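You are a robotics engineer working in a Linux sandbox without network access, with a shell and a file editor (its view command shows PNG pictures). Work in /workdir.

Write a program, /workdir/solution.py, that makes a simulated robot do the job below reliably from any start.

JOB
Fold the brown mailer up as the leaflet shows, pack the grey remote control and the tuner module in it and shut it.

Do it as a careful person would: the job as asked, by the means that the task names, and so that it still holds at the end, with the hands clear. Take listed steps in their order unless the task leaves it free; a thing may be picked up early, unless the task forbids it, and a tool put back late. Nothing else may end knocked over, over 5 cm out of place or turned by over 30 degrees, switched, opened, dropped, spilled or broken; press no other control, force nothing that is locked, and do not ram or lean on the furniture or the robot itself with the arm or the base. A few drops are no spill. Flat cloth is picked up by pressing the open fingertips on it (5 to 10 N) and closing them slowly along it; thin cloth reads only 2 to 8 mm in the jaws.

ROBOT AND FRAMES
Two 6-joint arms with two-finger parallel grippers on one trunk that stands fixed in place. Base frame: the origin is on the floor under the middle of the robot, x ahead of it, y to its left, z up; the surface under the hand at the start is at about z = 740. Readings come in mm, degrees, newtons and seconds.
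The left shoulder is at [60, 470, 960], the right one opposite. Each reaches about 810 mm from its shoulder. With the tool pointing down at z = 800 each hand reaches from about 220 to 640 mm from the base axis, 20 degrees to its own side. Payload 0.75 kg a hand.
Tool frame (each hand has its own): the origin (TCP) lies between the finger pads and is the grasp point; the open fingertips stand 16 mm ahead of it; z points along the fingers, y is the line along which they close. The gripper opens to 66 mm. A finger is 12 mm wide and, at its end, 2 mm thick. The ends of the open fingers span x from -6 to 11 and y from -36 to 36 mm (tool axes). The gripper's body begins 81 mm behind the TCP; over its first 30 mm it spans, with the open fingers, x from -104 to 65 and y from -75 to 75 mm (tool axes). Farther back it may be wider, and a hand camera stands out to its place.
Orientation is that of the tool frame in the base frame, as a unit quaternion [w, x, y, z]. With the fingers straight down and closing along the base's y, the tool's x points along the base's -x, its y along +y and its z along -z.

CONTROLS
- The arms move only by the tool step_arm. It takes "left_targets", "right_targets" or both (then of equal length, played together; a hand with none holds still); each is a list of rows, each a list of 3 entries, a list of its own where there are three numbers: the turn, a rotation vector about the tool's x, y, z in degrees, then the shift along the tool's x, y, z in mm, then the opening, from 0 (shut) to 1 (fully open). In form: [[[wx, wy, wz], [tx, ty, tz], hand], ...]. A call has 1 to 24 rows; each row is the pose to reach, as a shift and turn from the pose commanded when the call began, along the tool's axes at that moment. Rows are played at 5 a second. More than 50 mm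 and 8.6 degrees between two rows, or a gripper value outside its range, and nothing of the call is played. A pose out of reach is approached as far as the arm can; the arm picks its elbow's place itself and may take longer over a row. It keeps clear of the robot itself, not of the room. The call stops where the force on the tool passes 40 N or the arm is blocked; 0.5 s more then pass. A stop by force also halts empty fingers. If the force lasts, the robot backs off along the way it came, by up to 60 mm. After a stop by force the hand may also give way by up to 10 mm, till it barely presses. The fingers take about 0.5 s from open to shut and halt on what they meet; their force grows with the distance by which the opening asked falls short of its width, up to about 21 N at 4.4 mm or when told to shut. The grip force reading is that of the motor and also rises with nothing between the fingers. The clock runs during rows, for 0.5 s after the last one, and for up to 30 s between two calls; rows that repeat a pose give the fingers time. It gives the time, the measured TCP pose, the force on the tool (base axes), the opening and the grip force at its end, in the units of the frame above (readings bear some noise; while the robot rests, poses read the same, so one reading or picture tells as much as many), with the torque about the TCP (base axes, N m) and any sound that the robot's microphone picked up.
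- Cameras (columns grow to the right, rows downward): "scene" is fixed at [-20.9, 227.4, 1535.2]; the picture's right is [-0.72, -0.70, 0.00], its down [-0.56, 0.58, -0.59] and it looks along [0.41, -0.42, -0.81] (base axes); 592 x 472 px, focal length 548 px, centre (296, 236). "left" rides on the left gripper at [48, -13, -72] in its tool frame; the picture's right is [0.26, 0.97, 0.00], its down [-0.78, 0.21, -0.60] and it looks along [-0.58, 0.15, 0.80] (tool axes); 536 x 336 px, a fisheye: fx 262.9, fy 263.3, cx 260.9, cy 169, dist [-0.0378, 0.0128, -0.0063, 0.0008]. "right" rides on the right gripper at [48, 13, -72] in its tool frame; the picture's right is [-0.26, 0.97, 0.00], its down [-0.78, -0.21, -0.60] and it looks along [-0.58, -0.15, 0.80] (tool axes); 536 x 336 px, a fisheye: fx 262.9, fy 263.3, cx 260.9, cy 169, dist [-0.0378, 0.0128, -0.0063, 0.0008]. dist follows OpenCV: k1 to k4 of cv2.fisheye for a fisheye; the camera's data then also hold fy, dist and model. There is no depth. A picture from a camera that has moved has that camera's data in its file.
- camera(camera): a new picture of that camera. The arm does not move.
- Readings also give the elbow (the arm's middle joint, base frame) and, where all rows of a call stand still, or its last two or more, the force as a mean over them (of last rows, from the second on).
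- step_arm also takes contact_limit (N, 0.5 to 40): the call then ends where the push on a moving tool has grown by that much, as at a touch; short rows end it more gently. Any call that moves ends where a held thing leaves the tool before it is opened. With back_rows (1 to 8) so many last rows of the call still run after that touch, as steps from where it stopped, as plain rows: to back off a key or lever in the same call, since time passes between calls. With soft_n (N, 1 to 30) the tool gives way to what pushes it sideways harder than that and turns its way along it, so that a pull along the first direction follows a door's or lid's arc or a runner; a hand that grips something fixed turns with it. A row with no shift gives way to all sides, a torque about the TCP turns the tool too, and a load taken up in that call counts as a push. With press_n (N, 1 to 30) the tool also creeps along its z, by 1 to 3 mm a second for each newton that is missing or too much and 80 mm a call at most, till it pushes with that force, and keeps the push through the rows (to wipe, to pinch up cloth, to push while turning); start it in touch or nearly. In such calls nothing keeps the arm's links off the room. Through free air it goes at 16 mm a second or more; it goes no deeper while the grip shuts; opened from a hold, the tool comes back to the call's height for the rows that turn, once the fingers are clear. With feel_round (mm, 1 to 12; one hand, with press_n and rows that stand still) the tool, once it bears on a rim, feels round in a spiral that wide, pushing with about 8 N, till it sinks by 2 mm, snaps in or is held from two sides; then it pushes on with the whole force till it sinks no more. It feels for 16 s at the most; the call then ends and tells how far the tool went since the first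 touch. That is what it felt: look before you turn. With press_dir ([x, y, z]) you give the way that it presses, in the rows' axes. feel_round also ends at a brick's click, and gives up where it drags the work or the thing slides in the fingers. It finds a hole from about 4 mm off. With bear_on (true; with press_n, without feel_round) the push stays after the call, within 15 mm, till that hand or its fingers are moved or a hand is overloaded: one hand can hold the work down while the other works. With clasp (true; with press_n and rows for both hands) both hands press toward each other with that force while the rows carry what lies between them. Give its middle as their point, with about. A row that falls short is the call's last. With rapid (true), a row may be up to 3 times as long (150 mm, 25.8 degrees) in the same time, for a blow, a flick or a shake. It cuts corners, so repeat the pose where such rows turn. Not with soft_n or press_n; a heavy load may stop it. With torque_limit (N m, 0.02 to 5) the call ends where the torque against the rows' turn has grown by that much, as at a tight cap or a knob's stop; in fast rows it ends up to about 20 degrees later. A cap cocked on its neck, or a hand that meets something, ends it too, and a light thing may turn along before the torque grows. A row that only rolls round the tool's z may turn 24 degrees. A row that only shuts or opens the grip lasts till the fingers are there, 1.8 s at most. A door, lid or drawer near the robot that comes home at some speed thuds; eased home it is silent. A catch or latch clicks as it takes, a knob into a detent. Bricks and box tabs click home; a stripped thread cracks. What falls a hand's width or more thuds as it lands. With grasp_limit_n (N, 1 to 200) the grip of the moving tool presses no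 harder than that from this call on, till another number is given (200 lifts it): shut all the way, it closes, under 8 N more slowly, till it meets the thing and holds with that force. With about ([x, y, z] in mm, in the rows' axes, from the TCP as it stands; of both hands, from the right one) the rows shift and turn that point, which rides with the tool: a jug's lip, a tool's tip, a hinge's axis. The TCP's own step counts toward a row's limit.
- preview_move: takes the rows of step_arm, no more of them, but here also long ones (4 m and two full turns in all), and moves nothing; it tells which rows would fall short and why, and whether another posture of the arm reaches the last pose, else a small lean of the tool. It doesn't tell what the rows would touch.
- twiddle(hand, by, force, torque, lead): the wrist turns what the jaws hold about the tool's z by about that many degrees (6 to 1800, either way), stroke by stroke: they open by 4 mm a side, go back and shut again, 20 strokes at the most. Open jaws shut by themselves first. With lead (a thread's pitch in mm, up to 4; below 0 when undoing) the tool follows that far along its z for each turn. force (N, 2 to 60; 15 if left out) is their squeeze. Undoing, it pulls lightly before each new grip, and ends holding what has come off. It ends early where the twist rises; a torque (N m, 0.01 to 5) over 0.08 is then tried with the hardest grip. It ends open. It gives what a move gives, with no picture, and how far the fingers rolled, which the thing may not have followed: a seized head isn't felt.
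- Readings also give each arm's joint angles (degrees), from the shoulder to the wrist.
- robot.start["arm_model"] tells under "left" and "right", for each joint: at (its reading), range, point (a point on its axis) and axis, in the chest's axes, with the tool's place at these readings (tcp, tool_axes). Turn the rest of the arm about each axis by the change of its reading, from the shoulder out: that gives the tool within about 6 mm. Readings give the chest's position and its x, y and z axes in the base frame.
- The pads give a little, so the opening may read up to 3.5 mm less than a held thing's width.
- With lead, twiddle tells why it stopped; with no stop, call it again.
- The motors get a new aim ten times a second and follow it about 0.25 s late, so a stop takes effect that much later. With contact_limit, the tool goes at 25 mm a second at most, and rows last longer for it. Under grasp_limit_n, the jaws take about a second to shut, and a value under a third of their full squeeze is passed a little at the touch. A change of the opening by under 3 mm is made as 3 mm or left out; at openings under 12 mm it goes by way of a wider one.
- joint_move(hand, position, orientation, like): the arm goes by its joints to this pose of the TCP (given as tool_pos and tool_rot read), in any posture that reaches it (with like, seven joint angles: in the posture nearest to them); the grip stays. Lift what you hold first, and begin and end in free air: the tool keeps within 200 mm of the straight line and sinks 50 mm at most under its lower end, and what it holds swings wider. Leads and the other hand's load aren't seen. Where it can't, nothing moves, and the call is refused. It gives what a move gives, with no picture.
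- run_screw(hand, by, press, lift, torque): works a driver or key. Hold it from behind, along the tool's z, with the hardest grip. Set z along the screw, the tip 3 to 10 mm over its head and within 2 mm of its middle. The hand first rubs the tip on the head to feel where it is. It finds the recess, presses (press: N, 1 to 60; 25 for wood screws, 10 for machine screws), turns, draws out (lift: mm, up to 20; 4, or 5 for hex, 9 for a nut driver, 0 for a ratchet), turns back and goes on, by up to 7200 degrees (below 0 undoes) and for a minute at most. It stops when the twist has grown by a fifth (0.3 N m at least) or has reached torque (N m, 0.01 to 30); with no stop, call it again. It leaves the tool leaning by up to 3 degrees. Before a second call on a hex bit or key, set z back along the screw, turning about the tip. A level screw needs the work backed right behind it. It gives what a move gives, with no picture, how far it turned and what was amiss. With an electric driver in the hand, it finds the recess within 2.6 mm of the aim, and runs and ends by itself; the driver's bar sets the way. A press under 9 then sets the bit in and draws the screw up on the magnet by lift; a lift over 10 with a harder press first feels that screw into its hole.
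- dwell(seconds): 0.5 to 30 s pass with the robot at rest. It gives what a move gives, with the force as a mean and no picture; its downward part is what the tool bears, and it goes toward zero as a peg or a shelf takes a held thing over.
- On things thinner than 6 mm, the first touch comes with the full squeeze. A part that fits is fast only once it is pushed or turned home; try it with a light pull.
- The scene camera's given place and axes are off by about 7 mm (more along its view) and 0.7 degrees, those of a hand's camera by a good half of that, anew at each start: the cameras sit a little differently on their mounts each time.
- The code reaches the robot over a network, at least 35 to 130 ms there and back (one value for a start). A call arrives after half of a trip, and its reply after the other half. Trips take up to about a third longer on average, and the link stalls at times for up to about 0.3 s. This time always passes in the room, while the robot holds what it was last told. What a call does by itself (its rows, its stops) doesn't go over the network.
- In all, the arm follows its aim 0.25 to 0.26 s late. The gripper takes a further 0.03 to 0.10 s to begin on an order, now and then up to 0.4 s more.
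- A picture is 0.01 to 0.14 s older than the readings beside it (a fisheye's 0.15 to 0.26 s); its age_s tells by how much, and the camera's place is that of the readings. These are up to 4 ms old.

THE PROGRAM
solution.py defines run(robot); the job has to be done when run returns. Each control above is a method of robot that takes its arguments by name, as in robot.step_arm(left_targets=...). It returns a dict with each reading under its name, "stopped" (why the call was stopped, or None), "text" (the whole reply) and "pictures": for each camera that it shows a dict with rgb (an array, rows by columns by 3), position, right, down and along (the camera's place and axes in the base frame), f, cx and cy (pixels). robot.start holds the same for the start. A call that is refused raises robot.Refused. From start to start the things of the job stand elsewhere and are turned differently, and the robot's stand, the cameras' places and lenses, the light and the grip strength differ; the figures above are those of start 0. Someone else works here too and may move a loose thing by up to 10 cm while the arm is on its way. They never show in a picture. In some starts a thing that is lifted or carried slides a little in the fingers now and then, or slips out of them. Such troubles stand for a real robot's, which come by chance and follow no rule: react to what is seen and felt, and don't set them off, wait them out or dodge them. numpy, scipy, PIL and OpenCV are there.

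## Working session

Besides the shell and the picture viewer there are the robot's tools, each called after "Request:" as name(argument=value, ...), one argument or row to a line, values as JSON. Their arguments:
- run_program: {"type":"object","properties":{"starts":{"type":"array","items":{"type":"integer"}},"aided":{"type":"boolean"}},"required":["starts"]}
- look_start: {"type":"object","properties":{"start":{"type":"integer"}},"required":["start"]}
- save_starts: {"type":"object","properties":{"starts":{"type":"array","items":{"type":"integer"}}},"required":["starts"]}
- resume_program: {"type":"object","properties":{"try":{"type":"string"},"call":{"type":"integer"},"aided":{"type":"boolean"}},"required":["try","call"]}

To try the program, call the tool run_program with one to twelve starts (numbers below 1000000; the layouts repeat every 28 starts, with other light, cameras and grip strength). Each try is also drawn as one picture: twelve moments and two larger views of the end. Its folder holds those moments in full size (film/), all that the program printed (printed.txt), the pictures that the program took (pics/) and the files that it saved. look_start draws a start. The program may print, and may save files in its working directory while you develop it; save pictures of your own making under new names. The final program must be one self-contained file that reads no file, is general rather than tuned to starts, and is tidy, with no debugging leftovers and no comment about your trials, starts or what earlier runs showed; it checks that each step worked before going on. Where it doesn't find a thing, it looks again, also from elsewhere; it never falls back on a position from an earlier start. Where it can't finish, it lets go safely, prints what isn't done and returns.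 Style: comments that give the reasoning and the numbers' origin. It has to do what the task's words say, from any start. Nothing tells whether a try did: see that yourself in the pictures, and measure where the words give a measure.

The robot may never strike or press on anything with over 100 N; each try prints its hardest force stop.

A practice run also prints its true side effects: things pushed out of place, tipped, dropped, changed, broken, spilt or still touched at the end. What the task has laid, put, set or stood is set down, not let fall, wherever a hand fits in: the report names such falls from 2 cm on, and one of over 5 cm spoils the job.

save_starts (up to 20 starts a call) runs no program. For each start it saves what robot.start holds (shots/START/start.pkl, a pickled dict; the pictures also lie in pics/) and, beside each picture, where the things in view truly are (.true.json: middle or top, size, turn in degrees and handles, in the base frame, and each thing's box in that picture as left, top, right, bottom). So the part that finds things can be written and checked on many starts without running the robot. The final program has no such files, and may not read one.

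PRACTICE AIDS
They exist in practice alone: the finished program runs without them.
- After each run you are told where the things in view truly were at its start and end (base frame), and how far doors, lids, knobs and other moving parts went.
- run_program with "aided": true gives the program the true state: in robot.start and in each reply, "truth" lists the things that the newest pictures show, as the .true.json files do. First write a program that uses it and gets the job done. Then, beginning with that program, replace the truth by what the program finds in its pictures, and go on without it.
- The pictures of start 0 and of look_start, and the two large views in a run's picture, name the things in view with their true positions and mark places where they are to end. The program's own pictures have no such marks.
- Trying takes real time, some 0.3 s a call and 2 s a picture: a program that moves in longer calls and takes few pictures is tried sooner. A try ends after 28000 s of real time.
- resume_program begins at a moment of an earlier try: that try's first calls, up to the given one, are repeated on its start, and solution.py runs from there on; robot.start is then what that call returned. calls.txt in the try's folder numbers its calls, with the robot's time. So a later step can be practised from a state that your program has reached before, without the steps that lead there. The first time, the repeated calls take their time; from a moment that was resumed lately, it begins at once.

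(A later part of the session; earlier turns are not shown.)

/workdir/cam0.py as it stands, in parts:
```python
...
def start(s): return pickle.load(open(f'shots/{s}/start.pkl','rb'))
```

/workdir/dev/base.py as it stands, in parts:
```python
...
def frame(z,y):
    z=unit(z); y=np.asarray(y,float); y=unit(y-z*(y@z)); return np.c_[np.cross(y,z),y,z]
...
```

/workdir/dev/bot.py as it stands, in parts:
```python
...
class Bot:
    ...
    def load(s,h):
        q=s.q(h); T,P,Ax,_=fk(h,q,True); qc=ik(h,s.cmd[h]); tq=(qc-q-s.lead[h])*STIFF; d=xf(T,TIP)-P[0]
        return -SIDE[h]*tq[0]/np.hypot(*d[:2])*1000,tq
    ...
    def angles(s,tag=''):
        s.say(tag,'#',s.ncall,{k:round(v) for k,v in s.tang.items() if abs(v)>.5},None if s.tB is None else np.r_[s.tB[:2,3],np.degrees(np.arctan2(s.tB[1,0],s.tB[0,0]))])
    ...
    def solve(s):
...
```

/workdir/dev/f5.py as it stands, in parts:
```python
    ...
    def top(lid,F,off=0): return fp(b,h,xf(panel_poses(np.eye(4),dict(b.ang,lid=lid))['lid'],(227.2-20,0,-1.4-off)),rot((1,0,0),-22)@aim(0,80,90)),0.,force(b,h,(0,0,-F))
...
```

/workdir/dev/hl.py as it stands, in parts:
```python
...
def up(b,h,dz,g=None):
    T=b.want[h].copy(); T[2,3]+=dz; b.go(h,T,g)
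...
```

View /workdir/v/a.png

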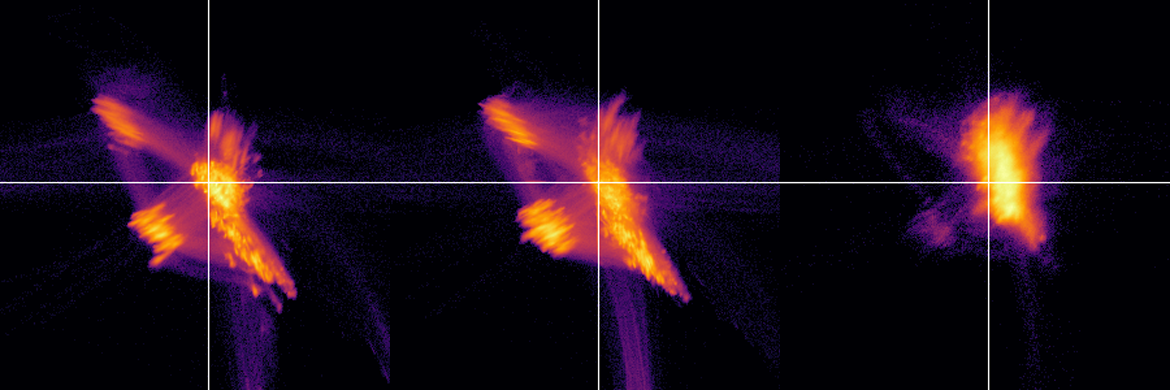

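```bash
mkdir -p /workdir/src && cd /workdir && cat > src/a_head.py <<'EOF'
"""Fold the brown mailer, pack the remote control and the tuner module, and shut the lid.

Units are mm, degrees and newtons. Poses are 4x4 matrices.

The mailer's own frame has its origin on the table under the middle of the floor panel, X toward
the lid, Y to the left and z up. Moves are written once, for the left hand on the left side, and
mirrored for the right hand.
"""
import cv2
import numpy as np
from scipy.ndimage import map_coordinates
from scipy.optimize import least_squares
from scipy.spatial.transform import Rotation

inv, norm = np.linalg.inv, np.linalg.norm
X_AXIS, Y_AXIS, Z_AXIS = np.eye(3)
TABLE = 740.0


class Trouble(Exception):
    """A move was stopped or cannot be made, or a step did not work."""


# ------------------------------------------------------------------------------------ geometry

def vec(*values):
    return np.array(values, float)


def cos_sin(angle):
    return np.cos(np.radians(angle)), np.sin(np.radians(angle))


def rot(axis, angle):
    """Turn about an axis (Rodrigues' formula)."""
    x, y, z = np.asarray(axis, float) / norm(axis)
    c, s = cos_sin(angle)
    K = vec((0, -z, y), (z, 0, -x), (-y, x, 0))
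    return np.eye(3) + s * K + (1 - c) * K @ K


def from_rotvec(w):
    return Rotation.from_rotvec(w, degrees=True).as_matrix()


def to_rotvec(R):
    return Rotation.from_matrix(R).as_rotvec(degrees=True)


def pose(p=(0, 0, 0), R=np.eye(3)):
    T = np.eye(4)
    T[:3, :3], T[:3, 3] = R, p
    return T


def from_six(v):
    """Pose from a shift and a rotation vector."""
    return pose(v[:3], from_rotvec(v[3:]))


def to_six(T):
    return np.r_[T[:3, 3], to_rotvec(T[:3, :3])]


def on_table(x, y, yaw):
    return pose((x, y, TABLE), rot(Z_AXIS, yaw))


def planar(v):
    """Shift in x and y, and turn about z."""
    return pose((v[0], v[1], 0), rot(Z_AXIS, v[2]))


def yaw_of(T):
    return np.degrees(np.arctan2(T[1, 0], T[0, 0]))


def apply(T, points):
    return np.asarray(points, float) @ T[:3, :3].T + T[:3, 3]


def turn_about(point, axis, angle):
    R = rot(axis, angle)
    return pose(vec(*point) - R @ vec(*point), R)


def blend(T0, T1, share):
    return T0 @ from_six(share * to_six(inv(T0) @ T1))


def gap(T0, T1):
    """Distance and angle between two poses."""
    d = to_six(inv(T0) @ T1)
    return norm(d[:3]), norm(d[3:])


def aim(heading, pitch, roll=0.0):
    """Tool axes for fingers that point along a heading and by pitch below level.

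    With roll 0 the jaws are level and the hand's camera is underneath.
    """
    return rot(Z_AXIS, heading) @ rot(Y_AXIS, 90 + pitch) @ rot(Z_AXIS, roll)


def dense(corners, step):
    """Points round a polygon, at most step apart."""
    corners = np.asarray(corners, float)
    return np.concatenate([np.linspace(a, b, int(norm(b - a) / step) + 1, endpoint=False)
                           for a, b in zip(corners, np.roll(corners, -1, 0))])


EOF
cat > src/b_model.py <<'EOF'
# ---------------------------------------------------------------------------- mailer and goods

CARD = 2.8                      # thickness of the corrugated card
HALF = CARD / 2
# Creases of the flat blank, as measured on it, in the mailer's frame.
WALL_X, LID_X, TUCK_X, END_X = 56.4, 117.6, 227.2, 282.0
EAR_Y, SIDE_Y, WING_Y = 90.0, 93.3, 82.4


def blank_panels():
    """name: (parent, a point on its crease, the crease's axis, outline); parents come first."""
    def both_sides(half):
        return half + [(x, -y) for x, y in reversed(half)]

    def both_ends(half):
        return half + [(-x, y) for x, y in reversed(half)]

    front = [(-107.5, .1), (-108.8, 5), (-112.5, 8.7), (-117.5, 10), (-117.5, EAR_Y), (-WALL_X, EAR_Y)]
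    tuck = [(TUCK_X, 78.5), (260, 78.5), (268.4, 76.8), (275.6, 72), (280.3, 65), (END_X, 56.5)]
    ear = [(60.5, EAR_Y), (60.5, 140), (63, 143), (99.5, 143), (113.3, 118.5), (115.3, EAR_Y)]
    inner = [(54, 161.2), (51, 221), (40, 221), (38, 224), (21, 224), (19, 221)]
    wing = [(120.7, WING_Y), (122.3, 92), (127.5, 103.5), (136.5, 114), (149.5, 125), (166, 135),
            (202.5, 135), (220.5, WING_Y)]
    panels = {
        'floor': (None, None, None, both_sides([(-WALL_X, SIDE_Y), (WALL_X, SIDE_Y)])),
        'front': ('floor', (-WALL_X, 0, 0), Y_AXIS, both_sides(front)),
        'back': ('floor', (WALL_X, 0, 0), -Y_AXIS, both_sides([(WALL_X, EAR_Y), (LID_X, EAR_Y)])),
        'lid': ('back', (LID_X, 0, 0), -Y_AXIS, both_sides([(LID_X, WING_Y), (TUCK_X, WING_Y)])),
        'tuck': ('lid', (TUCK_X, 0, 0), -Y_AXIS, both_sides(tuck))}
    for side, sign in (('left', 1), ('right', -1)):
        for name, parent, crease, outline in (
                ('front ear', 'front', EAR_Y, [(-x, y) for x, y in ear]),
                ('back ear', 'back', EAR_Y, ear),
                ('outer', 'floor', SIDE_Y, both_ends([(58, SIDE_Y), (58, 154.4)])),
                ('top', f'{side} outer', 154.4, both_ends([(54, 154.4), (54, 161.2)])),
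                ('inner', f'{side} top', 161.2, both_ends(inner)),
                ('wing', 'lid', WING_Y, wing)):
            panels[f'{side} {name}'] = (parent, (0, sign * crease, 0), sign * X_AXIS,
                                        [(x, sign * y) for x, y in outline])
    return panels


PANELS = blank_panels()
RIMS = {name: dense(panel[3], 4) for name, panel in PANELS.items()}
# Width, length and height of the goods, and the hand on whose side each lies.
GOODS = {'tuner module': ((40, 80, 17), 'left'), 'remote control': ((42, 132, 17), 'right')}


def panel_frames(angles):
    """Where each panel's middle plane goes, in the mailer's frame, at these crease angles."""
    frames = {'floor': pose((0, 0, HALF))}
    for name, (parent, point, axis, _) in PANELS.items():
        if parent:
            frames[name] = frames[parent] @ turn_about(point, axis, angles.get(name, 0.0))
    return frames


def mailer_faces(B, angles):
    """Both faces of every panel, as polygons in the room, for a mailer at pose B."""
    frames = panel_frames(angles)
    return [apply(B @ frames[name], np.c_[rim, np.full(len(rim), z)])
            for name, rim in RIMS.items() for z in (-HALF, HALF)]


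def block_faces(T, size):
    """Faces of a block that stands at pose T with its width along x."""
    w, l, h = size[0] / 2, size[1] / 2, size[2]
    ring = [(w, l), (-w, l), (-w, -l), (w, -l)]
    faces = [[(*c, z) for c in ring] for z in (0, h)]
    faces += [[(*a, 0), (*b, 0), (*b, h), (*a, h)] for a, b in zip(ring, ring[1:] + ring[:1])]
    return [apply(T, dense(face, 3)) for face in faces]


EOF
cat > src/c_vision.py <<'EOF'
# -------------------------------------------------------------------------------------- vision

def ramp(value, zero, one):
    return np.clip((value - zero) / (one - zero), 0, 1).astype(np.float32)


def sample(image, uv):
    return map_coordinates(image, [uv[..., 1], uv[..., 0]], order=1)


def stated_pose(picture):
    """A camera's pose as the picture gives it (its axes are rounded, hence the SVD)."""
    U, _, V = np.linalg.svd(np.c_[picture['right'], picture['down'], picture['along']])
    return pose(picture['position'], U @ V)


class View:
    """A picture, its camera's pose, and how much each pixel looks like card, mat or grey."""

    def __init__(self, picture, camera, fingers=()):
        self.picture, self.camera = picture, camera
        self.shape = picture['rgb'].shape[:2]
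        # Ratios of the channels do not change with shade. The green mat is in every picture and
        # serves as the white balance: its log ratios are taken to be -0.19 and 0.19.
        rgb = cv2.GaussianBlur(picture['rgb'].astype(np.float32), (0, 0), .8) + 4
        red, yellow = np.log(rgb[..., 0] / rgb[..., 1]), np.log(rgb[..., 1] / rgb[..., 2])
        light = rgb.max(-1)
        green = (red < -.1) & (yellow > .03) & (light > 40)
        mat_light = 100.0
        if green.sum() > 1500:
            red -= np.median(red[green]) + .19
            yellow -= np.median(yellow[green]) - .19
            mat_light = np.median(light[green])
        # Then grey things lie near (0.04, 0.02) and card near (0.15, 0.26).
        brown = .4 * red + .9 * yellow
        seen = np.ones(self.shape, np.uint8)
        for finger in fingers:
            cv2.fillConvexPoly(seen, cv2.convexHull(self.lens(finger).astype(np.int32)), 0)
        self.seen = cv2.erode(seen, np.ones((7, 7), np.uint8)).astype(np.float32)
        lit = ramp(light, 25, 45) * self.seen           # darker pixels are the robot, or noise
        self.mat = ramp(red, 0, -.09) * lit
        self.card = ramp(brown, .11, .18) * ramp(red, 0, .06) * lit
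        self.grey = ((1 - ramp(brown, .11, .18)) * ramp(red, -.09, -.02)
                     * ramp(light / mat_light, .75, 1.05) * self.seen)
        self.warmth = rgb[..., 0] - rgb[..., 1]

    def lens(self, points):
        """Pixels of points given in the camera's axes."""
        p = self.picture
        side = np.hypot(points[..., 0], points[..., 1]) + 1e-9
        if 'dist' in p:
            angle = np.minimum(np.arctan2(side, points[..., 2]), 1.6)
            scale = angle * np.polyval([*p['dist'][::-1], 1], angle ** 2) / side
        else:
            scale = 1 / np.maximum(points[..., 2], 1)
        return points[..., :2] * scale[..., None] * (p['f'], p.get('fy', p['f'])) + (p['cx'], p['cy'])

    def project(self, points):
        return self.lens(apply(inv(self.camera), points))

    def cover(self, polygons):
        """Mask of the pixels that polygons (in pixels) cover."""
        mask = np.zeros(self.shape, np.uint8)
        for polygon in polygons:
            cv2.fillPoly(mask, [np.round(polygon * 16).astype(np.int32)], 1, shift=4)
        return mask


class Plan:
    """A grid over the part of the table that the arms reach, to look at pictures from above."""
    CELL = 3.0
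    X0, Y0 = 120.0, -620.0
    X, Y = np.meshgrid(np.arange(X0, 800, CELL), np.arange(Y0, 560, CELL))

    @classmethod
    def of(cls, view, image, height):
        points = np.stack([cls.X, cls.Y, np.full(cls.X.shape, TABLE + height)], -1)
        return sample(image, view.project(points)).astype(np.float32)

    @classmethod
    def cover(cls, polygons, grow=0):
        mask = np.zeros(cls.X.shape, np.uint8)
        for polygon in polygons:
            cv2.fillPoly(mask, [np.round((polygon[:, :2] - (cls.X0, cls.Y0)) / cls.CELL).astype(np.int32)], 1)
        return cls.grown(mask, grow)

    @classmethod
    def grown(cls, mask, by):
        return cv2.distanceTransform((mask == 0).astype(np.uint8), cv2.DIST_L2, 5) * cls.CELL <= by

    @classmethod
    def search(cls, inside, outside, polygons, yaws, rim, allowed=True):
        """Best place of a flat shape: 'inside' is to fill it and 'outside' a band round it.

        rim gives the band's inner and outer distance. Returns a score of at most 1, and the pose.
        """
        n = int((max(norm(p[:, :2], axis=1).max() for p in polygons) + rim[1]) / cls.CELL) + 1
        best = (-1.0, None)
        for yaw in yaws:
            shape = np.zeros((2 * n + 1, 2 * n + 1), np.uint8)
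            for p in polygons:
                cv2.fillPoly(shape, [np.round((p @ rot(Z_AXIS, yaw).T)[:, :2] / cls.CELL + n).astype(np.int32)], 1)
            band = cls.grown(shape, rim[1]) & ~cls.grown(shape, rim[0])
            score = sum(cv2.filter2D(image, -1, np.float32(part / part.sum()), borderType=cv2.BORDER_CONSTANT)
                        for image, part in ((inside, shape), (outside, band))) / 2 * allowed
            at = np.unravel_index(score.argmax(), score.shape)
            if score[at] > best[0]:
                best = (float(score[at]), on_table(cls.X[at], cls.Y[at], yaw))
        return best


def find_blank(view):
    """Score and rough pose of the flat blank; hidden parts count neither for nor against it."""
    evidence = Plan.of(view, view.card - view.mat, CARD)
    return Plan.search(evidence, -evidence, mailer_faces(np.eye(4), {})[::2], range(-180, 180, 5), (0, 25))


def match_outline(view, polygons, inside, outside, contrast, reach):
    """Pair the silhouette of polygons (in pixels) with steps from inside to outside in the picture.

    Returns the indices of the paired points, their outward normals, their distances from the
    step, and how many silhouette points were in view.
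    """
    mask = view.cover(polygons).astype(np.float32)
    uv = np.concatenate(polygons)
    along = np.concatenate([np.roll(p, -1, 0) - np.roll(p, 1, 0) for p in polygons])
    normal = along[:, ::-1] * (1, -1) / (norm(along, axis=1, keepdims=True) + 1e-9)
    normal *= np.where(sample(mask, uv + 2 * normal) > .5, -1, 1)[:, None]
    keep = (sample(view.seen, uv + 3 * normal) > .9) & (sample(view.seen, uv - 3 * normal) > .9)
    keep &= (sample(mask, uv - 1.5 * normal) > .9) & (sample(mask, uv - 3 * normal) > .9)
    keep &= (sample(mask, uv + 1.3 * normal) < .3) & (sample(mask, uv + 4 * normal) < .1)
    index = np.flatnonzero(keep)
    offsets = np.arange(-reach, reach + .1, .5)
    line = uv[index, None] + normal[index, None] * np.arange(-reach - 3, reach + 3.1, .5)[:, None]
    a, b, c = (sample(image, line) for image in (inside, outside, contrast))
    n = len(offsets)
    step = (a[:, :n] + a[:, 2:n + 2]) * (b[:, 10:n + 10] + b[:, 12:]) / 4
    slope = c[:, 4:n + 4] - c[:, 8:n + 8]
    best = np.argmax(step * slope * np.exp(-(offsets / reach) ** 2), 1).clip(1, n - 2)
    rows = np.arange(len(index))
    before, peak, after = (slope[rows, best + k] for k in (-1, 0, 1))
    distance = offsets[best] + (.25 * (before - after) / np.minimum(before - 2 * peak + after, -1e-6)).clip(-.5, .5)
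    good = (step[rows, best] > .4) & (peak > 0)
    return index[good], normal[index[good]], distance[good], len(index)


class Fit:
    """Bends a model onto its silhouette in a picture (robust Gauss-Newton with a prior).

    model(x) gives polygons in the camera's axes; sigma is how far each x may be from zero;
    reaches are the search distances, in pixels, of the rounds.
    """

    def __init__(self, view, model, sigma, evidence, reaches):
        sigma = np.asarray(sigma, float)
        self.x, self.count, self.share, self.error = np.zeros(len(sigma)), 0, 0.0, np.inf
        for reach in reaches:
            polygons = [view.lens(p) for p in model(self.x)]
            index, normal, distance, in_view = match_outline(view, polygons, *evidence, reach)
            if len(index) < 12:
                self.count = 0
                return
            uv = np.concatenate(polygons)[index]
            J = np.stack([((view.lens(np.concatenate(model(self.x + d))[index]) - uv) * normal).sum(1) / .05
                          for d in .05 * np.eye(len(sigma))], 1)
            # Neighbouring points err together, so each counts as if it were several times worse.
            scale, step = max(reach / 5, .6), np.zeros(len(sigma))
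            for _ in range(8):
                weight = 1 / (1 + ((J @ step - distance) / scale) ** 2) / (2 * scale) ** 2
                self.information = J.T * weight @ J
                step = np.linalg.solve(self.information + np.diag(sigma ** -2),
                                       J.T @ (weight * distance) - self.x / sigma ** 2)
            self.x = self.x + step
            miss = abs(J @ step - distance)
            self.count, self.error = int((miss < 1.5).sum()), float(np.median(miss))
            self.share = self.count / in_view

    def spread(self):
        """How uncertain each x is from the picture alone."""
        return np.sqrt(np.diag(inv(self.information + 1e-4 * np.eye(len(self.x)))))


def card_evidence(view):
    return view.card, np.maximum(view.mat, view.grey), view.warmth


def fit_camera(view, B, rough):
    """Where the camera truly is, from the outline of the flat blank at B."""
    faces = mailer_faces(B, {})
    camera = view.camera
    if rough:
        # An uncalibrated hand is up to 6 degrees and 25 mm off, which looks like 10 degrees.
        points = np.stack([Plan.X, Plan.Y, np.full(Plan.X.shape, TABLE + CARD)], -1)
        blank = Plan.cover(faces)
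        inner, outer = blank & Plan.grown(~blank, 12), Plan.grown(blank, 12) & ~blank
        sign = np.r_[np.ones(inner.sum()), -np.ones(outer.sum())][::7]
        points = apply(inv(camera), np.r_[points[inner], points[outer]][::7])
        evidence = view.card - view.mat
        tilts = np.arange(-12, 12.1, 1.5)
        turns = [from_rotvec((a, b, c)) for a in tilts for b in tilts for c in (-6, -3, 0, 3, 6)]
        camera = camera @ pose(R=max(turns, key=lambda R: sample(evidence, view.lens(points @ R)) @ sign))

    def model(x):
        to_camera = inv(camera @ from_six(x))
        return [apply(to_camera, face) for face in faces]

    fit = Fit(view, model, (20, 20, 20, 6, 6, 6), card_evidence(view), (18, 12, 8, 5, 3, 3))
    return camera @ from_six(fit.x), fit


def scan_crease(view, B, angles, name, choices):
    """Of these angles for one crease, the one whose silhouette holds most card and least mat."""
    evidence = view.card - np.maximum(view.mat, view.grey)

    def score(angle):
        faces = mailer_faces(B, {**angles, name: angle})
        # A slight pull toward the expected angle settles what the picture leaves open.
        return (view.cover([view.project(f) for f in faces]) * evidence).sum() - .3 * abs(angle - angles.get(name, 0))

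    return float(max(choices, key=score))


def fit_mailer(view, B, angles, loose, reach=20):
    """Pose and crease angles of the mailer, starting from B and angles.

    loose tells for each crease that may have turned by how many degrees.
    """
    names = list(loose)

    def state(x):
        return B @ planar(x), {**angles, **{n: angles.get(n, 0.0) + d for n, d in zip(names, x[3:])}}

    def model(x):
        T, turned = state(x)
        return mailer_faces(inv(view.camera) @ T, turned)

    reaches = [r for r in (20, 14, 9, 6, 4, 3, 3) if r <= reach]
    fit = Fit(view, model, [10, 10, 4, *loose.values()], card_evidence(view), reaches)
    return *state(fit.x), fit


def find_block(view, size, allowed, level=0.0):
    """Score and rough pose of a grey block that lies within the allowed cells of the plan."""
    grey = Plan.of(view, view.grey, level + size[2])
    ground = Plan.of(view, np.maximum(view.mat, view.card), level + size[2])
    # The band begins 8 mm out, because a side of the block shows beside its top.
    return Plan.search(grey - ground, ground - grey, block_faces(np.eye(4), size)[:1], range(0, 180, 6), (8, 20), allowed)


def fit_block(view, T, size):
    """A grey block's pose from its outline, starting from T."""
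    ground = np.maximum(view.mat, view.card)
    fit = Fit(view, lambda x: block_faces(inv(view.camera) @ T @ planar(x), size), (8, 8, 6),
              (view.seen - ground, ground, view.grey - ground), (12, 8, 5, 4))
    return T @ planar(fit.x), fit


EOF
cat > /tmp/t1.py <<'EOF'
import sys,pickle,time,glob,json
ns={}
exec(''.join(open(f'/workdir/src/{n}.py').read() for n in('a_head','b_model','c_vision')),ns); globals().update(ns)
np.set_printoptions(precision=1,suppress=True,linewidth=200)
for s in range(0,40):
    st=pickle.load(open(f'/workdir/shots/{s}/start.pkl','rb')); T={}
    for f in glob.glob(f'/workdir/shots/{s}/pics/*.true.json'):
        j=json.load(open(f))
        for t in (j['things'] if isinstance(j,dict) else j): T[t['name']]=t
    m=T['brown mailer']; out=f'{s:2d}'; t0=time.time()
    for c,pic in sorted(st['pictures'].items())[::-1]:
        v=View(pic,stated_pose(pic)); sc,B=find_blank(v)
        out+=f' | {c[0]} {sc:.2f} '+' '.join('%4d'%x for x in(B[0,3]-m['centre'][0],B[1,3]-m['centre'][1],(yaw_of(B)-m['yaw']-90+180)%360-180))
        if c=='scene':
          for n,tn in(('tuner module','tuner module'),('remote control','grey remote control')):
            sc,P=find_block(v,GOODS[n][0],(Plan.X<630)&(Plan.X>230)); t=T[tn]
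            out+=f' | {n[0]} {sc:.2f} '+' '.join('%4d'%x for x in(P[0,3]-t['centre'][0],P[1,3]-t['centre'][1],(yaw_of(P)-t['yaw']+90)%180-90))
    print(out,'%.1f'%(time.time()-t0))
EOF
python3 /tmp/t1.py
```

```text
 0 | s 0.67   -1    5   -2 | t 0.69   41 -533  -59 | r 0.75   -3   16   -1 | r 0.41   14    8    3 | l 0.54   -7  -13   -2 3.6
 1 | s 0.65   12    5    1 | t 0.72 -240 -684   -7 | r 0.60   90  206   53 | r 0.67    0    8    1 | l 0.12  294  446 -179 3.5
 2 | s 0.84   -3    3    0 | t 0.78   -8 -651  -36 | r 0.81   -7   -8    3 | r 0.53   -3  -18    0 | l 0.46  -24    9    0 3.6
 3 | s 0.69   13   18    0 | t 0.82   11   15    0 | r 0.49  217  617   -1 | r 0.39    1    3    0 | l 0.49   -5  -21    5 3.7
 4 | s 0.83  -10  -10    1 | t 0.81  -12  -16   -4 | r 0.82  -14  -11    0 | r 0.52  -40   35   -4 | l 0.34   83  -70  101 3.5
 5 | s 0.58   21  -24   -1 | t 0.82  -23 -591   53 | r 0.90   20  -24    1 | r 0.40  -24   39   -1 | l 0.63   18    3   -6 3.6
 6 | s 0.77   -9   25    1 | t 0.90  -17   33    5 | r 0.82  -10   13   -1 | r 0.53  -27   19    1 | l 0.50   15    4    1 3.5
 7 | s 0.82    2   -5    1 | t 0.83   -1   -1   -2 | r 0.77   -1   -3    0 | r 0.49   17   -2    1 | l 0.36   -4  -23    1 3.7
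 8 | s 0.80   12   -1   -1 | t 0.79   13    0   -3 | r 0.79    5   -9    2 | r 0.41  108   74 -141 | l 0.61  -30    2   -1 3.5
 9 | s 0.93    9    2    0 | t 0.79  126 -655  -80 | r 0.83    4   -4   -1 | r 0.60    0    2    0 | l 0.46   -3   -7    0 3.6
10 | s 0.91   -3   14    0 | t 0.79   -2   10    3 | r 0.57   -2   21    3 | r 0.63   12  -25   -5 | l 0.53   21  -19    0 3.6
11 | s 0.77   14   10    2 | t 0.89    8   17    0 | r 0.85    4   12   -3 | r 0.56   20   -8   -3 | l 0.13  308  130   82 3.7
12 | s 0.65   -9   20   -1 | t 0.83  -14   12    0 | r 0.79  -11   15    2 | r 0.32   72 -466  -46 | l 0.66   27   35   -1 3.5
13 | s 0.88   -1  -10    0 | t 0.87   -3   -2    2 | r 0.86   -3   -6   -2 | r 0.52   -4    2    0 | l 0.08  290  590 -165 3.5
14 | s 0.81    6  -15    2 | t 0.76   -2  -10    3 | r 0.49    7   -3    6 | r 0.54    6    6   -8 | l 0.59   -3   -3    2 3.5
15 | s 0.83    3   -8    1 | t 0.78   -1  -15    3 | r 0.79   -6   -7   -2 | r 0.54   -9  -11    1 | l 0.62  -15    1   -4 3.4
16 | s 0.86   -2   10    1 | t 0.80   -1   17    1 | r 0.78   -3    4   -2 | r 0.53  -23   16   -4 | l 0.38  -17    4   -4 3.4
17 | s 0.84   21    1   -1 | t 0.85   23    0   -1 | r 0.93   19    2    0 | r 0.34   -3    1   -1 | l 0.12  267  208 -156 3.4
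18 | s 0.87   13    2    1 | t 0.75    7 -613  -29 | r 0.81   11   -5   -1 | r 0.61   -8  -22    1 | l 0.66   -8   -7   -4 3.5
19 | s 0.62   16  -10   -1 | t 0.83   18  -15    2 | r 0.70   12  -12    1 | r 0.60  -17   -1   -6 | l 0.49    7   35   -6 3.5
20 | s 0.76    0    0    2 | t 0.87   -2    5    0 | r 0.68   -5   11    1 | r 0.36  147   72 -143 | l 0.43  -15   -3    2 3.4
21 | s 0.61   -2   10    1 | t 0.83   -4    2   -3 | r 0.82  -10    9    1 | r 0.38   -2    4    1 | l 0.51   13    7    1 3.4
22 | s 0.78    7   14    0 | t 0.81    7   16    1 | r 0.49  -59  507  -71 | r 0.48   13  -34    5 | l 0.50   -2   20    0 3.2
23 | s 0.71   -3    2    3 | t 0.83   -8    6    1 | r 0.50    1  630   52 | r 0.57    6    5   -2 | l 0.46   -3    2   -2 3.3
24 | s 0.58   10  -27    2 | t 0.83    4  -36   -1 | r 0.74    2  -25    0 | r 0.36    4  -48    2 | l 0.11  412  378   92 3.2
25 | s 0.75   -8    1    0 | t 0.66  146 -508  -58 | r 0.59  -11    1   -2 | r 0.53   10   -5    0 | l 0.53    4  -14    0 3.2
26 | s 0.89   -5  -16    2 | t 0.84   -5  -19    2 | r 0.82   -5  -12    4 | r 0.54  -11  -19    2 | l 0.71   22   -7    2 3.2
27 | s 0.72  -28   -4    0 | t 0.82  -29  -11    1 | r 0.82  -29   -3   -3 | r 0.32   -4   11    0 | l 0.59   11   26    0 3.2
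28 | s 0.79    2   -1   -2 | t 0.90   -1   -2   -5 | r 0.82   -6   -8   -1 | r 0.44    8    8    3 | l 0.61  -10  -16   -2 3.2
29 | s 0.85   -6   14    1 | t 0.79   -6   15   -1 | r 0.50   -9   20   -1 | r 0.57   12    8    1 | l 0.12  249  149 -149 3.2
30 | s 0.91    0    3    0 | t 0.78   -3    3   -6 | r 0.76   -7   -2    3 | r 0.38  117 -561 -180 | l 0.49  -12    9    0 3.1
31 | s 0.91    7  -15    0 | t 0.77 -193 -630    0 | r 0.78    7  -16   -1 | r 0.51  -17    3    0 | l 0.32   28  -30   -5 3.1
32 | s 0.75   11  -16    1 | t 0.81    9  -10    2 | r 0.49  -62  481    0 | r 0.43  -25   38   -4 | l 0.46   -4  -19    1 3.1
33 | s 0.75   12  -27   -1 | t 0.84   16  -24   -1 | r 0.52  101  831  -11 | r 0.40   72 -495  154 | l 0.63   15    3   -6 3.1
34 | s 0.66   12    4    1 | t 0.84    2    9   -1 | r 0.86    5   10   -1 | r 0.46  -21   22    1 | l 0.45   12    7    1 3.1
35 | s 0.60   -7  -23    1 | t 0.82  -10  -28   -2 | r 0.62   26  141   30 | r 0.60   26    7    1 | l 0.30  140   10   16 3.2
36 | s 0.78   -9    2   -1 | t 0.79   22 -600   45 | r 0.86  -16   -6    2 | r 0.36  168  110 -141 | l 0.21  201  503  114 3.1
37 | s 0.86  -12   26    0 | t 0.78  -15   11    4 | r 0.58  121  479   65 | r 0.56    0   -1    0 | l 0.47    9   -1   -5 3.1
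38 | s 0.80   -9    8    0 | t 0.77  -56 -653   33 | r 0.80   -8    0    3 | r 0.71    0  -22   -5 | l 0.59   21  -10    0 3.0
39 | s 0.71  -16    7    2 | t 0.87  -19    8    0 | r 0.56  -29   93   63 | r 0.43   14    1   -3 | l 0.49  -22   10   -3 3.0
```

```bash
cd /workdir && ls -la . src dev && wc -l src/*.py dev/*.py && cat mk.sh rs.sh
```

```text
.:
total 140
drwxr-xr-x  9 agent agent  4096 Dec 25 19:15 .
drwxr-xr-x 22 root  root   4096 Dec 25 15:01 ..
-rw-r--r--  1 agent agent  1692 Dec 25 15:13 an1.py
-rw-r--r--  1 agent agent  1017 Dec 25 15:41 an2.py
-rw-r--r--  1 agent agent   641 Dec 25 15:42 an3.py
-rw-r--r--  1 agent agent   789 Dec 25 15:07 cam0.py
-rw-r--r--  1 agent agent  3596 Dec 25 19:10 clear.py
drwxr-xr-x  2 agent agent  4096 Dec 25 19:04 dev
-rw-r--r--  1 agent agent   444 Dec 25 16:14 dq.py
-rw-r--r--  1 agent agent  2995 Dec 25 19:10 dry.py
-rw-r--r--  1 agent agent  1361 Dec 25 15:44 dv.py
-rwxr-xr-x  1 agent agent   133 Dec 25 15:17 mk.sh
drwxr-xr-x  2 agent agent  4096 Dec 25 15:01 pics
-rwxr-xr-x  1 agent agent    92 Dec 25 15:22 rs.sh
drwxr-xr-x 76 agent agent  4096 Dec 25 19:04 runs
drwxr-xr-x 42 agent agent  4096 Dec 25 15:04 shots
-rw-r--r--  1 agent agent  1048 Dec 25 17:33 side.py
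-rw-r--r--  1 agent agent 42323 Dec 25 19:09 solution.py
drwxr-xr-x  2 agent agent  4096 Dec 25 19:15 src
-rw-r--r--  1 agent agent  1184 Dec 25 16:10 srch.py
drwxr-xr-x  3 agent agent  4096 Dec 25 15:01 start0
-rw-r--r--  1 agent agent   636 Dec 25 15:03 tools.py
-rw-r--r--  1 agent agent   796 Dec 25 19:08 top.py
-rw-r--r--  1 agent agent   584 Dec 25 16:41 tr.py
drwxr-xr-x  2 agent agent  4096 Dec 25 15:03 v

dev:
total 108
drwxr-xr-x 2 agent agent  4096 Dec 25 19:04 .
drwxr-xr-x 9 agent agent  4096 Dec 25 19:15 ..
-rw-r--r-- 1 agent agent  2924 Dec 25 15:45 base.py
-rw-r--r-- 1 agent agent 10723 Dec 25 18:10 bot.py
-rw-r--r-- 1 agent agent   937 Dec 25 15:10 e1.py
-rw-r--r-- 1 agent agent  1092 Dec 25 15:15 e2.py
-rw-r--r-- 1 agent agent   457 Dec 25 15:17 e3.py
-rw-r--r-- 1 agent agent   297 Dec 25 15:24 e4.py
-rw-r--r-- 1 agent agent   733 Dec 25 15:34 e5.py
-rw-r--r-- 1 agent agent  1929 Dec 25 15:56 e6.py
-rw-r--r-- 1 agent agent  1222 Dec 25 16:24 e7.py
-rw-r--r-- 1 agent agent  2734 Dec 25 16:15 e8.py
-rw-r--r-- 1 agent agent  2607 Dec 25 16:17 e8b.py
-rw-r--r-- 1 agent agent   680 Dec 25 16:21 e9.py
-rw-r--r-- 1 agent agent  4394 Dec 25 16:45 f1.py
-rw-r--r-- 1 agent agent  2839 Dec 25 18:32 f2.py
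-rw-r--r-- 1 agent agent  3798 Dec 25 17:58 f3.py
-rw-r--r-- 1 agent agent  3574 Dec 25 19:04 f4.py
-rw-r--r-- 1 agent agent  3318 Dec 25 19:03 f5.py
-rw-r--r-- 1 agent agent  2836 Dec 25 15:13 fit0.py
-rw-r--r-- 1 agent agent  3259 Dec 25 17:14 hl.py
-rw-r--r-- 1 agent agent   475 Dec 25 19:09 m.py
-rw-r--r-- 1 agent agent  4183 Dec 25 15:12 model.py

src:
total 28
drwxr-xr-x 2 agent agent  4096 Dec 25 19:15 .
drwxr-xr-x 9 agent agent  4096 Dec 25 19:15 ..
-rw-r--r-- 1 agent agent  2900 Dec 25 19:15 a_head.py
-rw-r--r-- 1 agent agent  3597 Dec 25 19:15 b_model.py
-rw-r--r-- 1 agent agent 12279 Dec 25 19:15 c_vision.py
  111 src/a_head.py
   73 src/b_model.py
  257 src/c_vision.py
   54 dev/base.py
  172 dev/bot.py
   17 dev/e1.py
   21 dev/e2.py
    8 dev/e3.py
    6 dev/e4.py
   13 dev/e5.py
   33 dev/e6.py
   15 dev/e7.py
   43 dev/e8.py
   40 dev/e8b.py
   11 dev/e9.py
   62 dev/f1.py
   34 dev/f2.py
   50 dev/f3.py
   40 dev/f4.py
   41 dev/f5.py
   45 dev/fit0.py
   47 dev/hl.py
    6 dev/m.py
   67 dev/model.py
 1266 total
#!/bin/bash
cd /workdir; cat dev/base.py dev/model.py dev/fit0.py dev/bot.py $(for f in "$@"; do echo dev/$f.py; done) > solution.py
#!/bin/bash
cd /workdir; d=$(ls -d runs/* | tail -1); echo $d; cut -c1-${1:-240} $d/say.txt
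```

```bash
cd /workdir && cat src/a_head.py src/b_model.py
```

```text
"""Fold the brown mailer, pack the remote control and the tuner module, and shut the lid.

Units are mm, degrees and newtons. Poses are 4x4 matrices.

The mailer's own frame has its origin on the table under the middle of the floor panel, X toward
the lid, Y to the left and z up. Moves are written once, for the left hand on the left side, and
mirrored for the right hand.
"""
import cv2
import numpy as np
from scipy.ndimage import map_coordinates
from scipy.optimize import least_squares
from scipy.spatial.transform import Rotation

inv, norm = np.linalg.inv, np.linalg.norm
X_AXIS, Y_AXIS, Z_AXIS = np.eye(3)
TABLE = 740.0


class Trouble(Exception):
    """A move was stopped or cannot be made, or a step did not work."""


# ------------------------------------------------------------------------------------ geometry

def vec(*values):
    return np.array(values, float)


def cos_sin(angle):
    return np.cos(np.radians(angle)), np.sin(np.radians(angle))


def rot(axis, angle):
    """Turn about an axis (Rodrigues' formula)."""
    x, y, z = np.asarray(axis, float) / norm(axis)
    c, s = cos_sin(angle)
    K = vec((0, -z, y), (z, 0, -x), (-y, x, 0))
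    return np.eye(3) + s * K + (1 - c) * K @ K


def from_rotvec(w):
    return Rotation.from_rotvec(w, degrees=True).as_matrix()


def to_rotvec(R):
    return Rotation.from_matrix(R).as_rotvec(degrees=True)


def pose(p=(0, 0, 0), R=np.eye(3)):
    T = np.eye(4)
    T[:3, :3], T[:3, 3] = R, p
    return T


def from_six(v):
    """Pose from a shift and a rotation vector."""
    return pose(v[:3], from_rotvec(v[3:]))


def to_six(T):
    return np.r_[T[:3, 3], to_rotvec(T[:3, :3])]


def on_table(x, y, yaw):
    return pose((x, y, TABLE), rot(Z_AXIS, yaw))


def planar(v):
    """Shift in x and y, and turn about z."""
    return pose((v[0], v[1], 0), rot(Z_AXIS, v[2]))


def yaw_of(T):
    return np.degrees(np.arctan2(T[1, 0], T[0, 0]))


def apply(T, points):
    return np.asarray(points, float) @ T[:3, :3].T + T[:3, 3]


def turn_about(point, axis, angle):
    R = rot(axis, angle)
    return pose(vec(*point) - R @ vec(*point), R)


def blend(T0, T1, share):
    return T0 @ from_six(share * to_six(inv(T0) @ T1))


def gap(T0, T1):
    """Distance and angle between two poses."""
    d = to_six(inv(T0) @ T1)
    return norm(d[:3]), norm(d[3:])


def aim(heading, pitch, roll=0.0):
    """Tool axes for fingers that point along a heading and by pitch below level.

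    With roll 0 the jaws are level and the hand's camera is underneath.
    """
    return rot(Z_AXIS, heading) @ rot(Y_AXIS, 90 + pitch) @ rot(Z_AXIS, roll)


def dense(corners, step):
    """Points round a polygon, at most step apart."""
    corners = np.asarray(corners, float)
    return np.concatenate([np.linspace(a, b, int(norm(b - a) / step) + 1, endpoint=False)
                           for a, b in zip(corners, np.roll(corners, -1, 0))])


# ---------------------------------------------------------------------------- mailer and goods

CARD = 2.8                      # thickness of the corrugated card
HALF = CARD / 2
# Creases of the flat blank, as measured on it, in the mailer's frame.
WALL_X, LID_X, TUCK_X, END_X = 56.4, 117.6, 227.2, 282.0
EAR_Y, SIDE_Y, WING_Y = 90.0, 93.3, 82.4


def blank_panels():
    """name: (parent, a point on its crease, the crease's axis, outline); parents come first."""
    def both_sides(half):
        return half + [(x, -y) for x, y in reversed(half)]

    def both_ends(half):
        return half + [(-x, y) for x, y in reversed(half)]

    front = [(-107.5, .1), (-108.8, 5), (-112.5, 8.7), (-117.5, 10), (-117.5, EAR_Y), (-WALL_X, EAR_Y)]
    tuck = [(TUCK_X, 78.5), (260, 78.5), (268.4, 76.8), (275.6, 72), (280.3, 65), (END_X, 56.5)]
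    ear = [(60.5, EAR_Y), (60.5, 140), (63, 143), (99.5, 143), (113.3, 118.5), (115.3, EAR_Y)]
    inner = [(54, 161.2), (51, 221), (40, 221), (38, 224), (21, 224), (19, 221)]
    wing = [(120.7, WING_Y), (122.3, 92), (127.5, 103.5), (136.5, 114), (149.5, 125), (166, 135),
            (202.5, 135), (220.5, WING_Y)]
    panels = {
        'floor': (None, None, None, both_sides([(-WALL_X, SIDE_Y), (WALL_X, SIDE_Y)])),
        'front': ('floor', (-WALL_X, 0, 0), Y_AXIS, both_sides(front)),
        'back': ('floor', (WALL_X, 0, 0), -Y_AXIS, both_sides([(WALL_X, EAR_Y), (LID_X, EAR_Y)])),
        'lid': ('back', (LID_X, 0, 0), -Y_AXIS, both_sides([(LID_X, WING_Y), (TUCK_X, WING_Y)])),
        'tuck': ('lid', (TUCK_X, 0, 0), -Y_AXIS, both_sides(tuck))}
    for side, sign in (('left', 1), ('right', -1)):
        for name, parent, crease, outline in (
                ('front ear', 'front', EAR_Y, [(-x, y) for x, y in ear]),
                ('back ear', 'back', EAR_Y, ear),
                ('outer', 'floor', SIDE_Y, both_ends([(58, SIDE_Y), (58, 154.4)])),
                ('top', f'{side} outer', 154.4, both_ends([(54, 154.4), (54, 161.2)])),
                ('inner', f'{side} top', 161.2, both_ends(inner)),
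                ('wing', 'lid', WING_Y, wing)):
            panels[f'{side} {name}'] = (parent, (0, sign * crease, 0), sign * X_AXIS,
                                        [(x, sign * y) for x, y in outline])
    return panels


PANELS = blank_panels()
RIMS = {name: dense(panel[3], 4) for name, panel in PANELS.items()}
# Width, length and height of the goods, and the hand on whose side each lies.
GOODS = {'tuner module': ((40, 80, 17), 'left'), 'remote control': ((42, 132, 17), 'right')}


def panel_frames(angles):
    """Where each panel's middle plane goes, in the mailer's frame, at these crease angles."""
    frames = {'floor': pose((0, 0, HALF))}
    for name, (parent, point, axis, _) in PANELS.items():
        if parent:
            frames[name] = frames[parent] @ turn_about(point, axis, angles.get(name, 0.0))
    return frames


def mailer_faces(B, angles):
    """Both faces of every panel, as polygons in the room, for a mailer at pose B."""
    frames = panel_frames(angles)
    return [apply(B @ frames[name], np.c_[rim, np.full(len(rim), z)])
            for name, rim in RIMS.items() for z in (-HALF, HALF)]


def block_faces(T, size):
    """Faces of a block that stands at pose T with its width along x."""
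    w, l, h = size[0] / 2, size[1] / 2, size[2]
    ring = [(w, l), (-w, l), (-w, -l), (w, -l)]
    faces = [[(*c, z) for c in ring] for z in (0, h)]
    faces += [[(*a, 0), (*b, 0), (*b, h), (*a, h)] for a, b in zip(ring, ring[1:] + ring[:1])]
    return [apply(T, dense(face, 3)) for face in faces]
```

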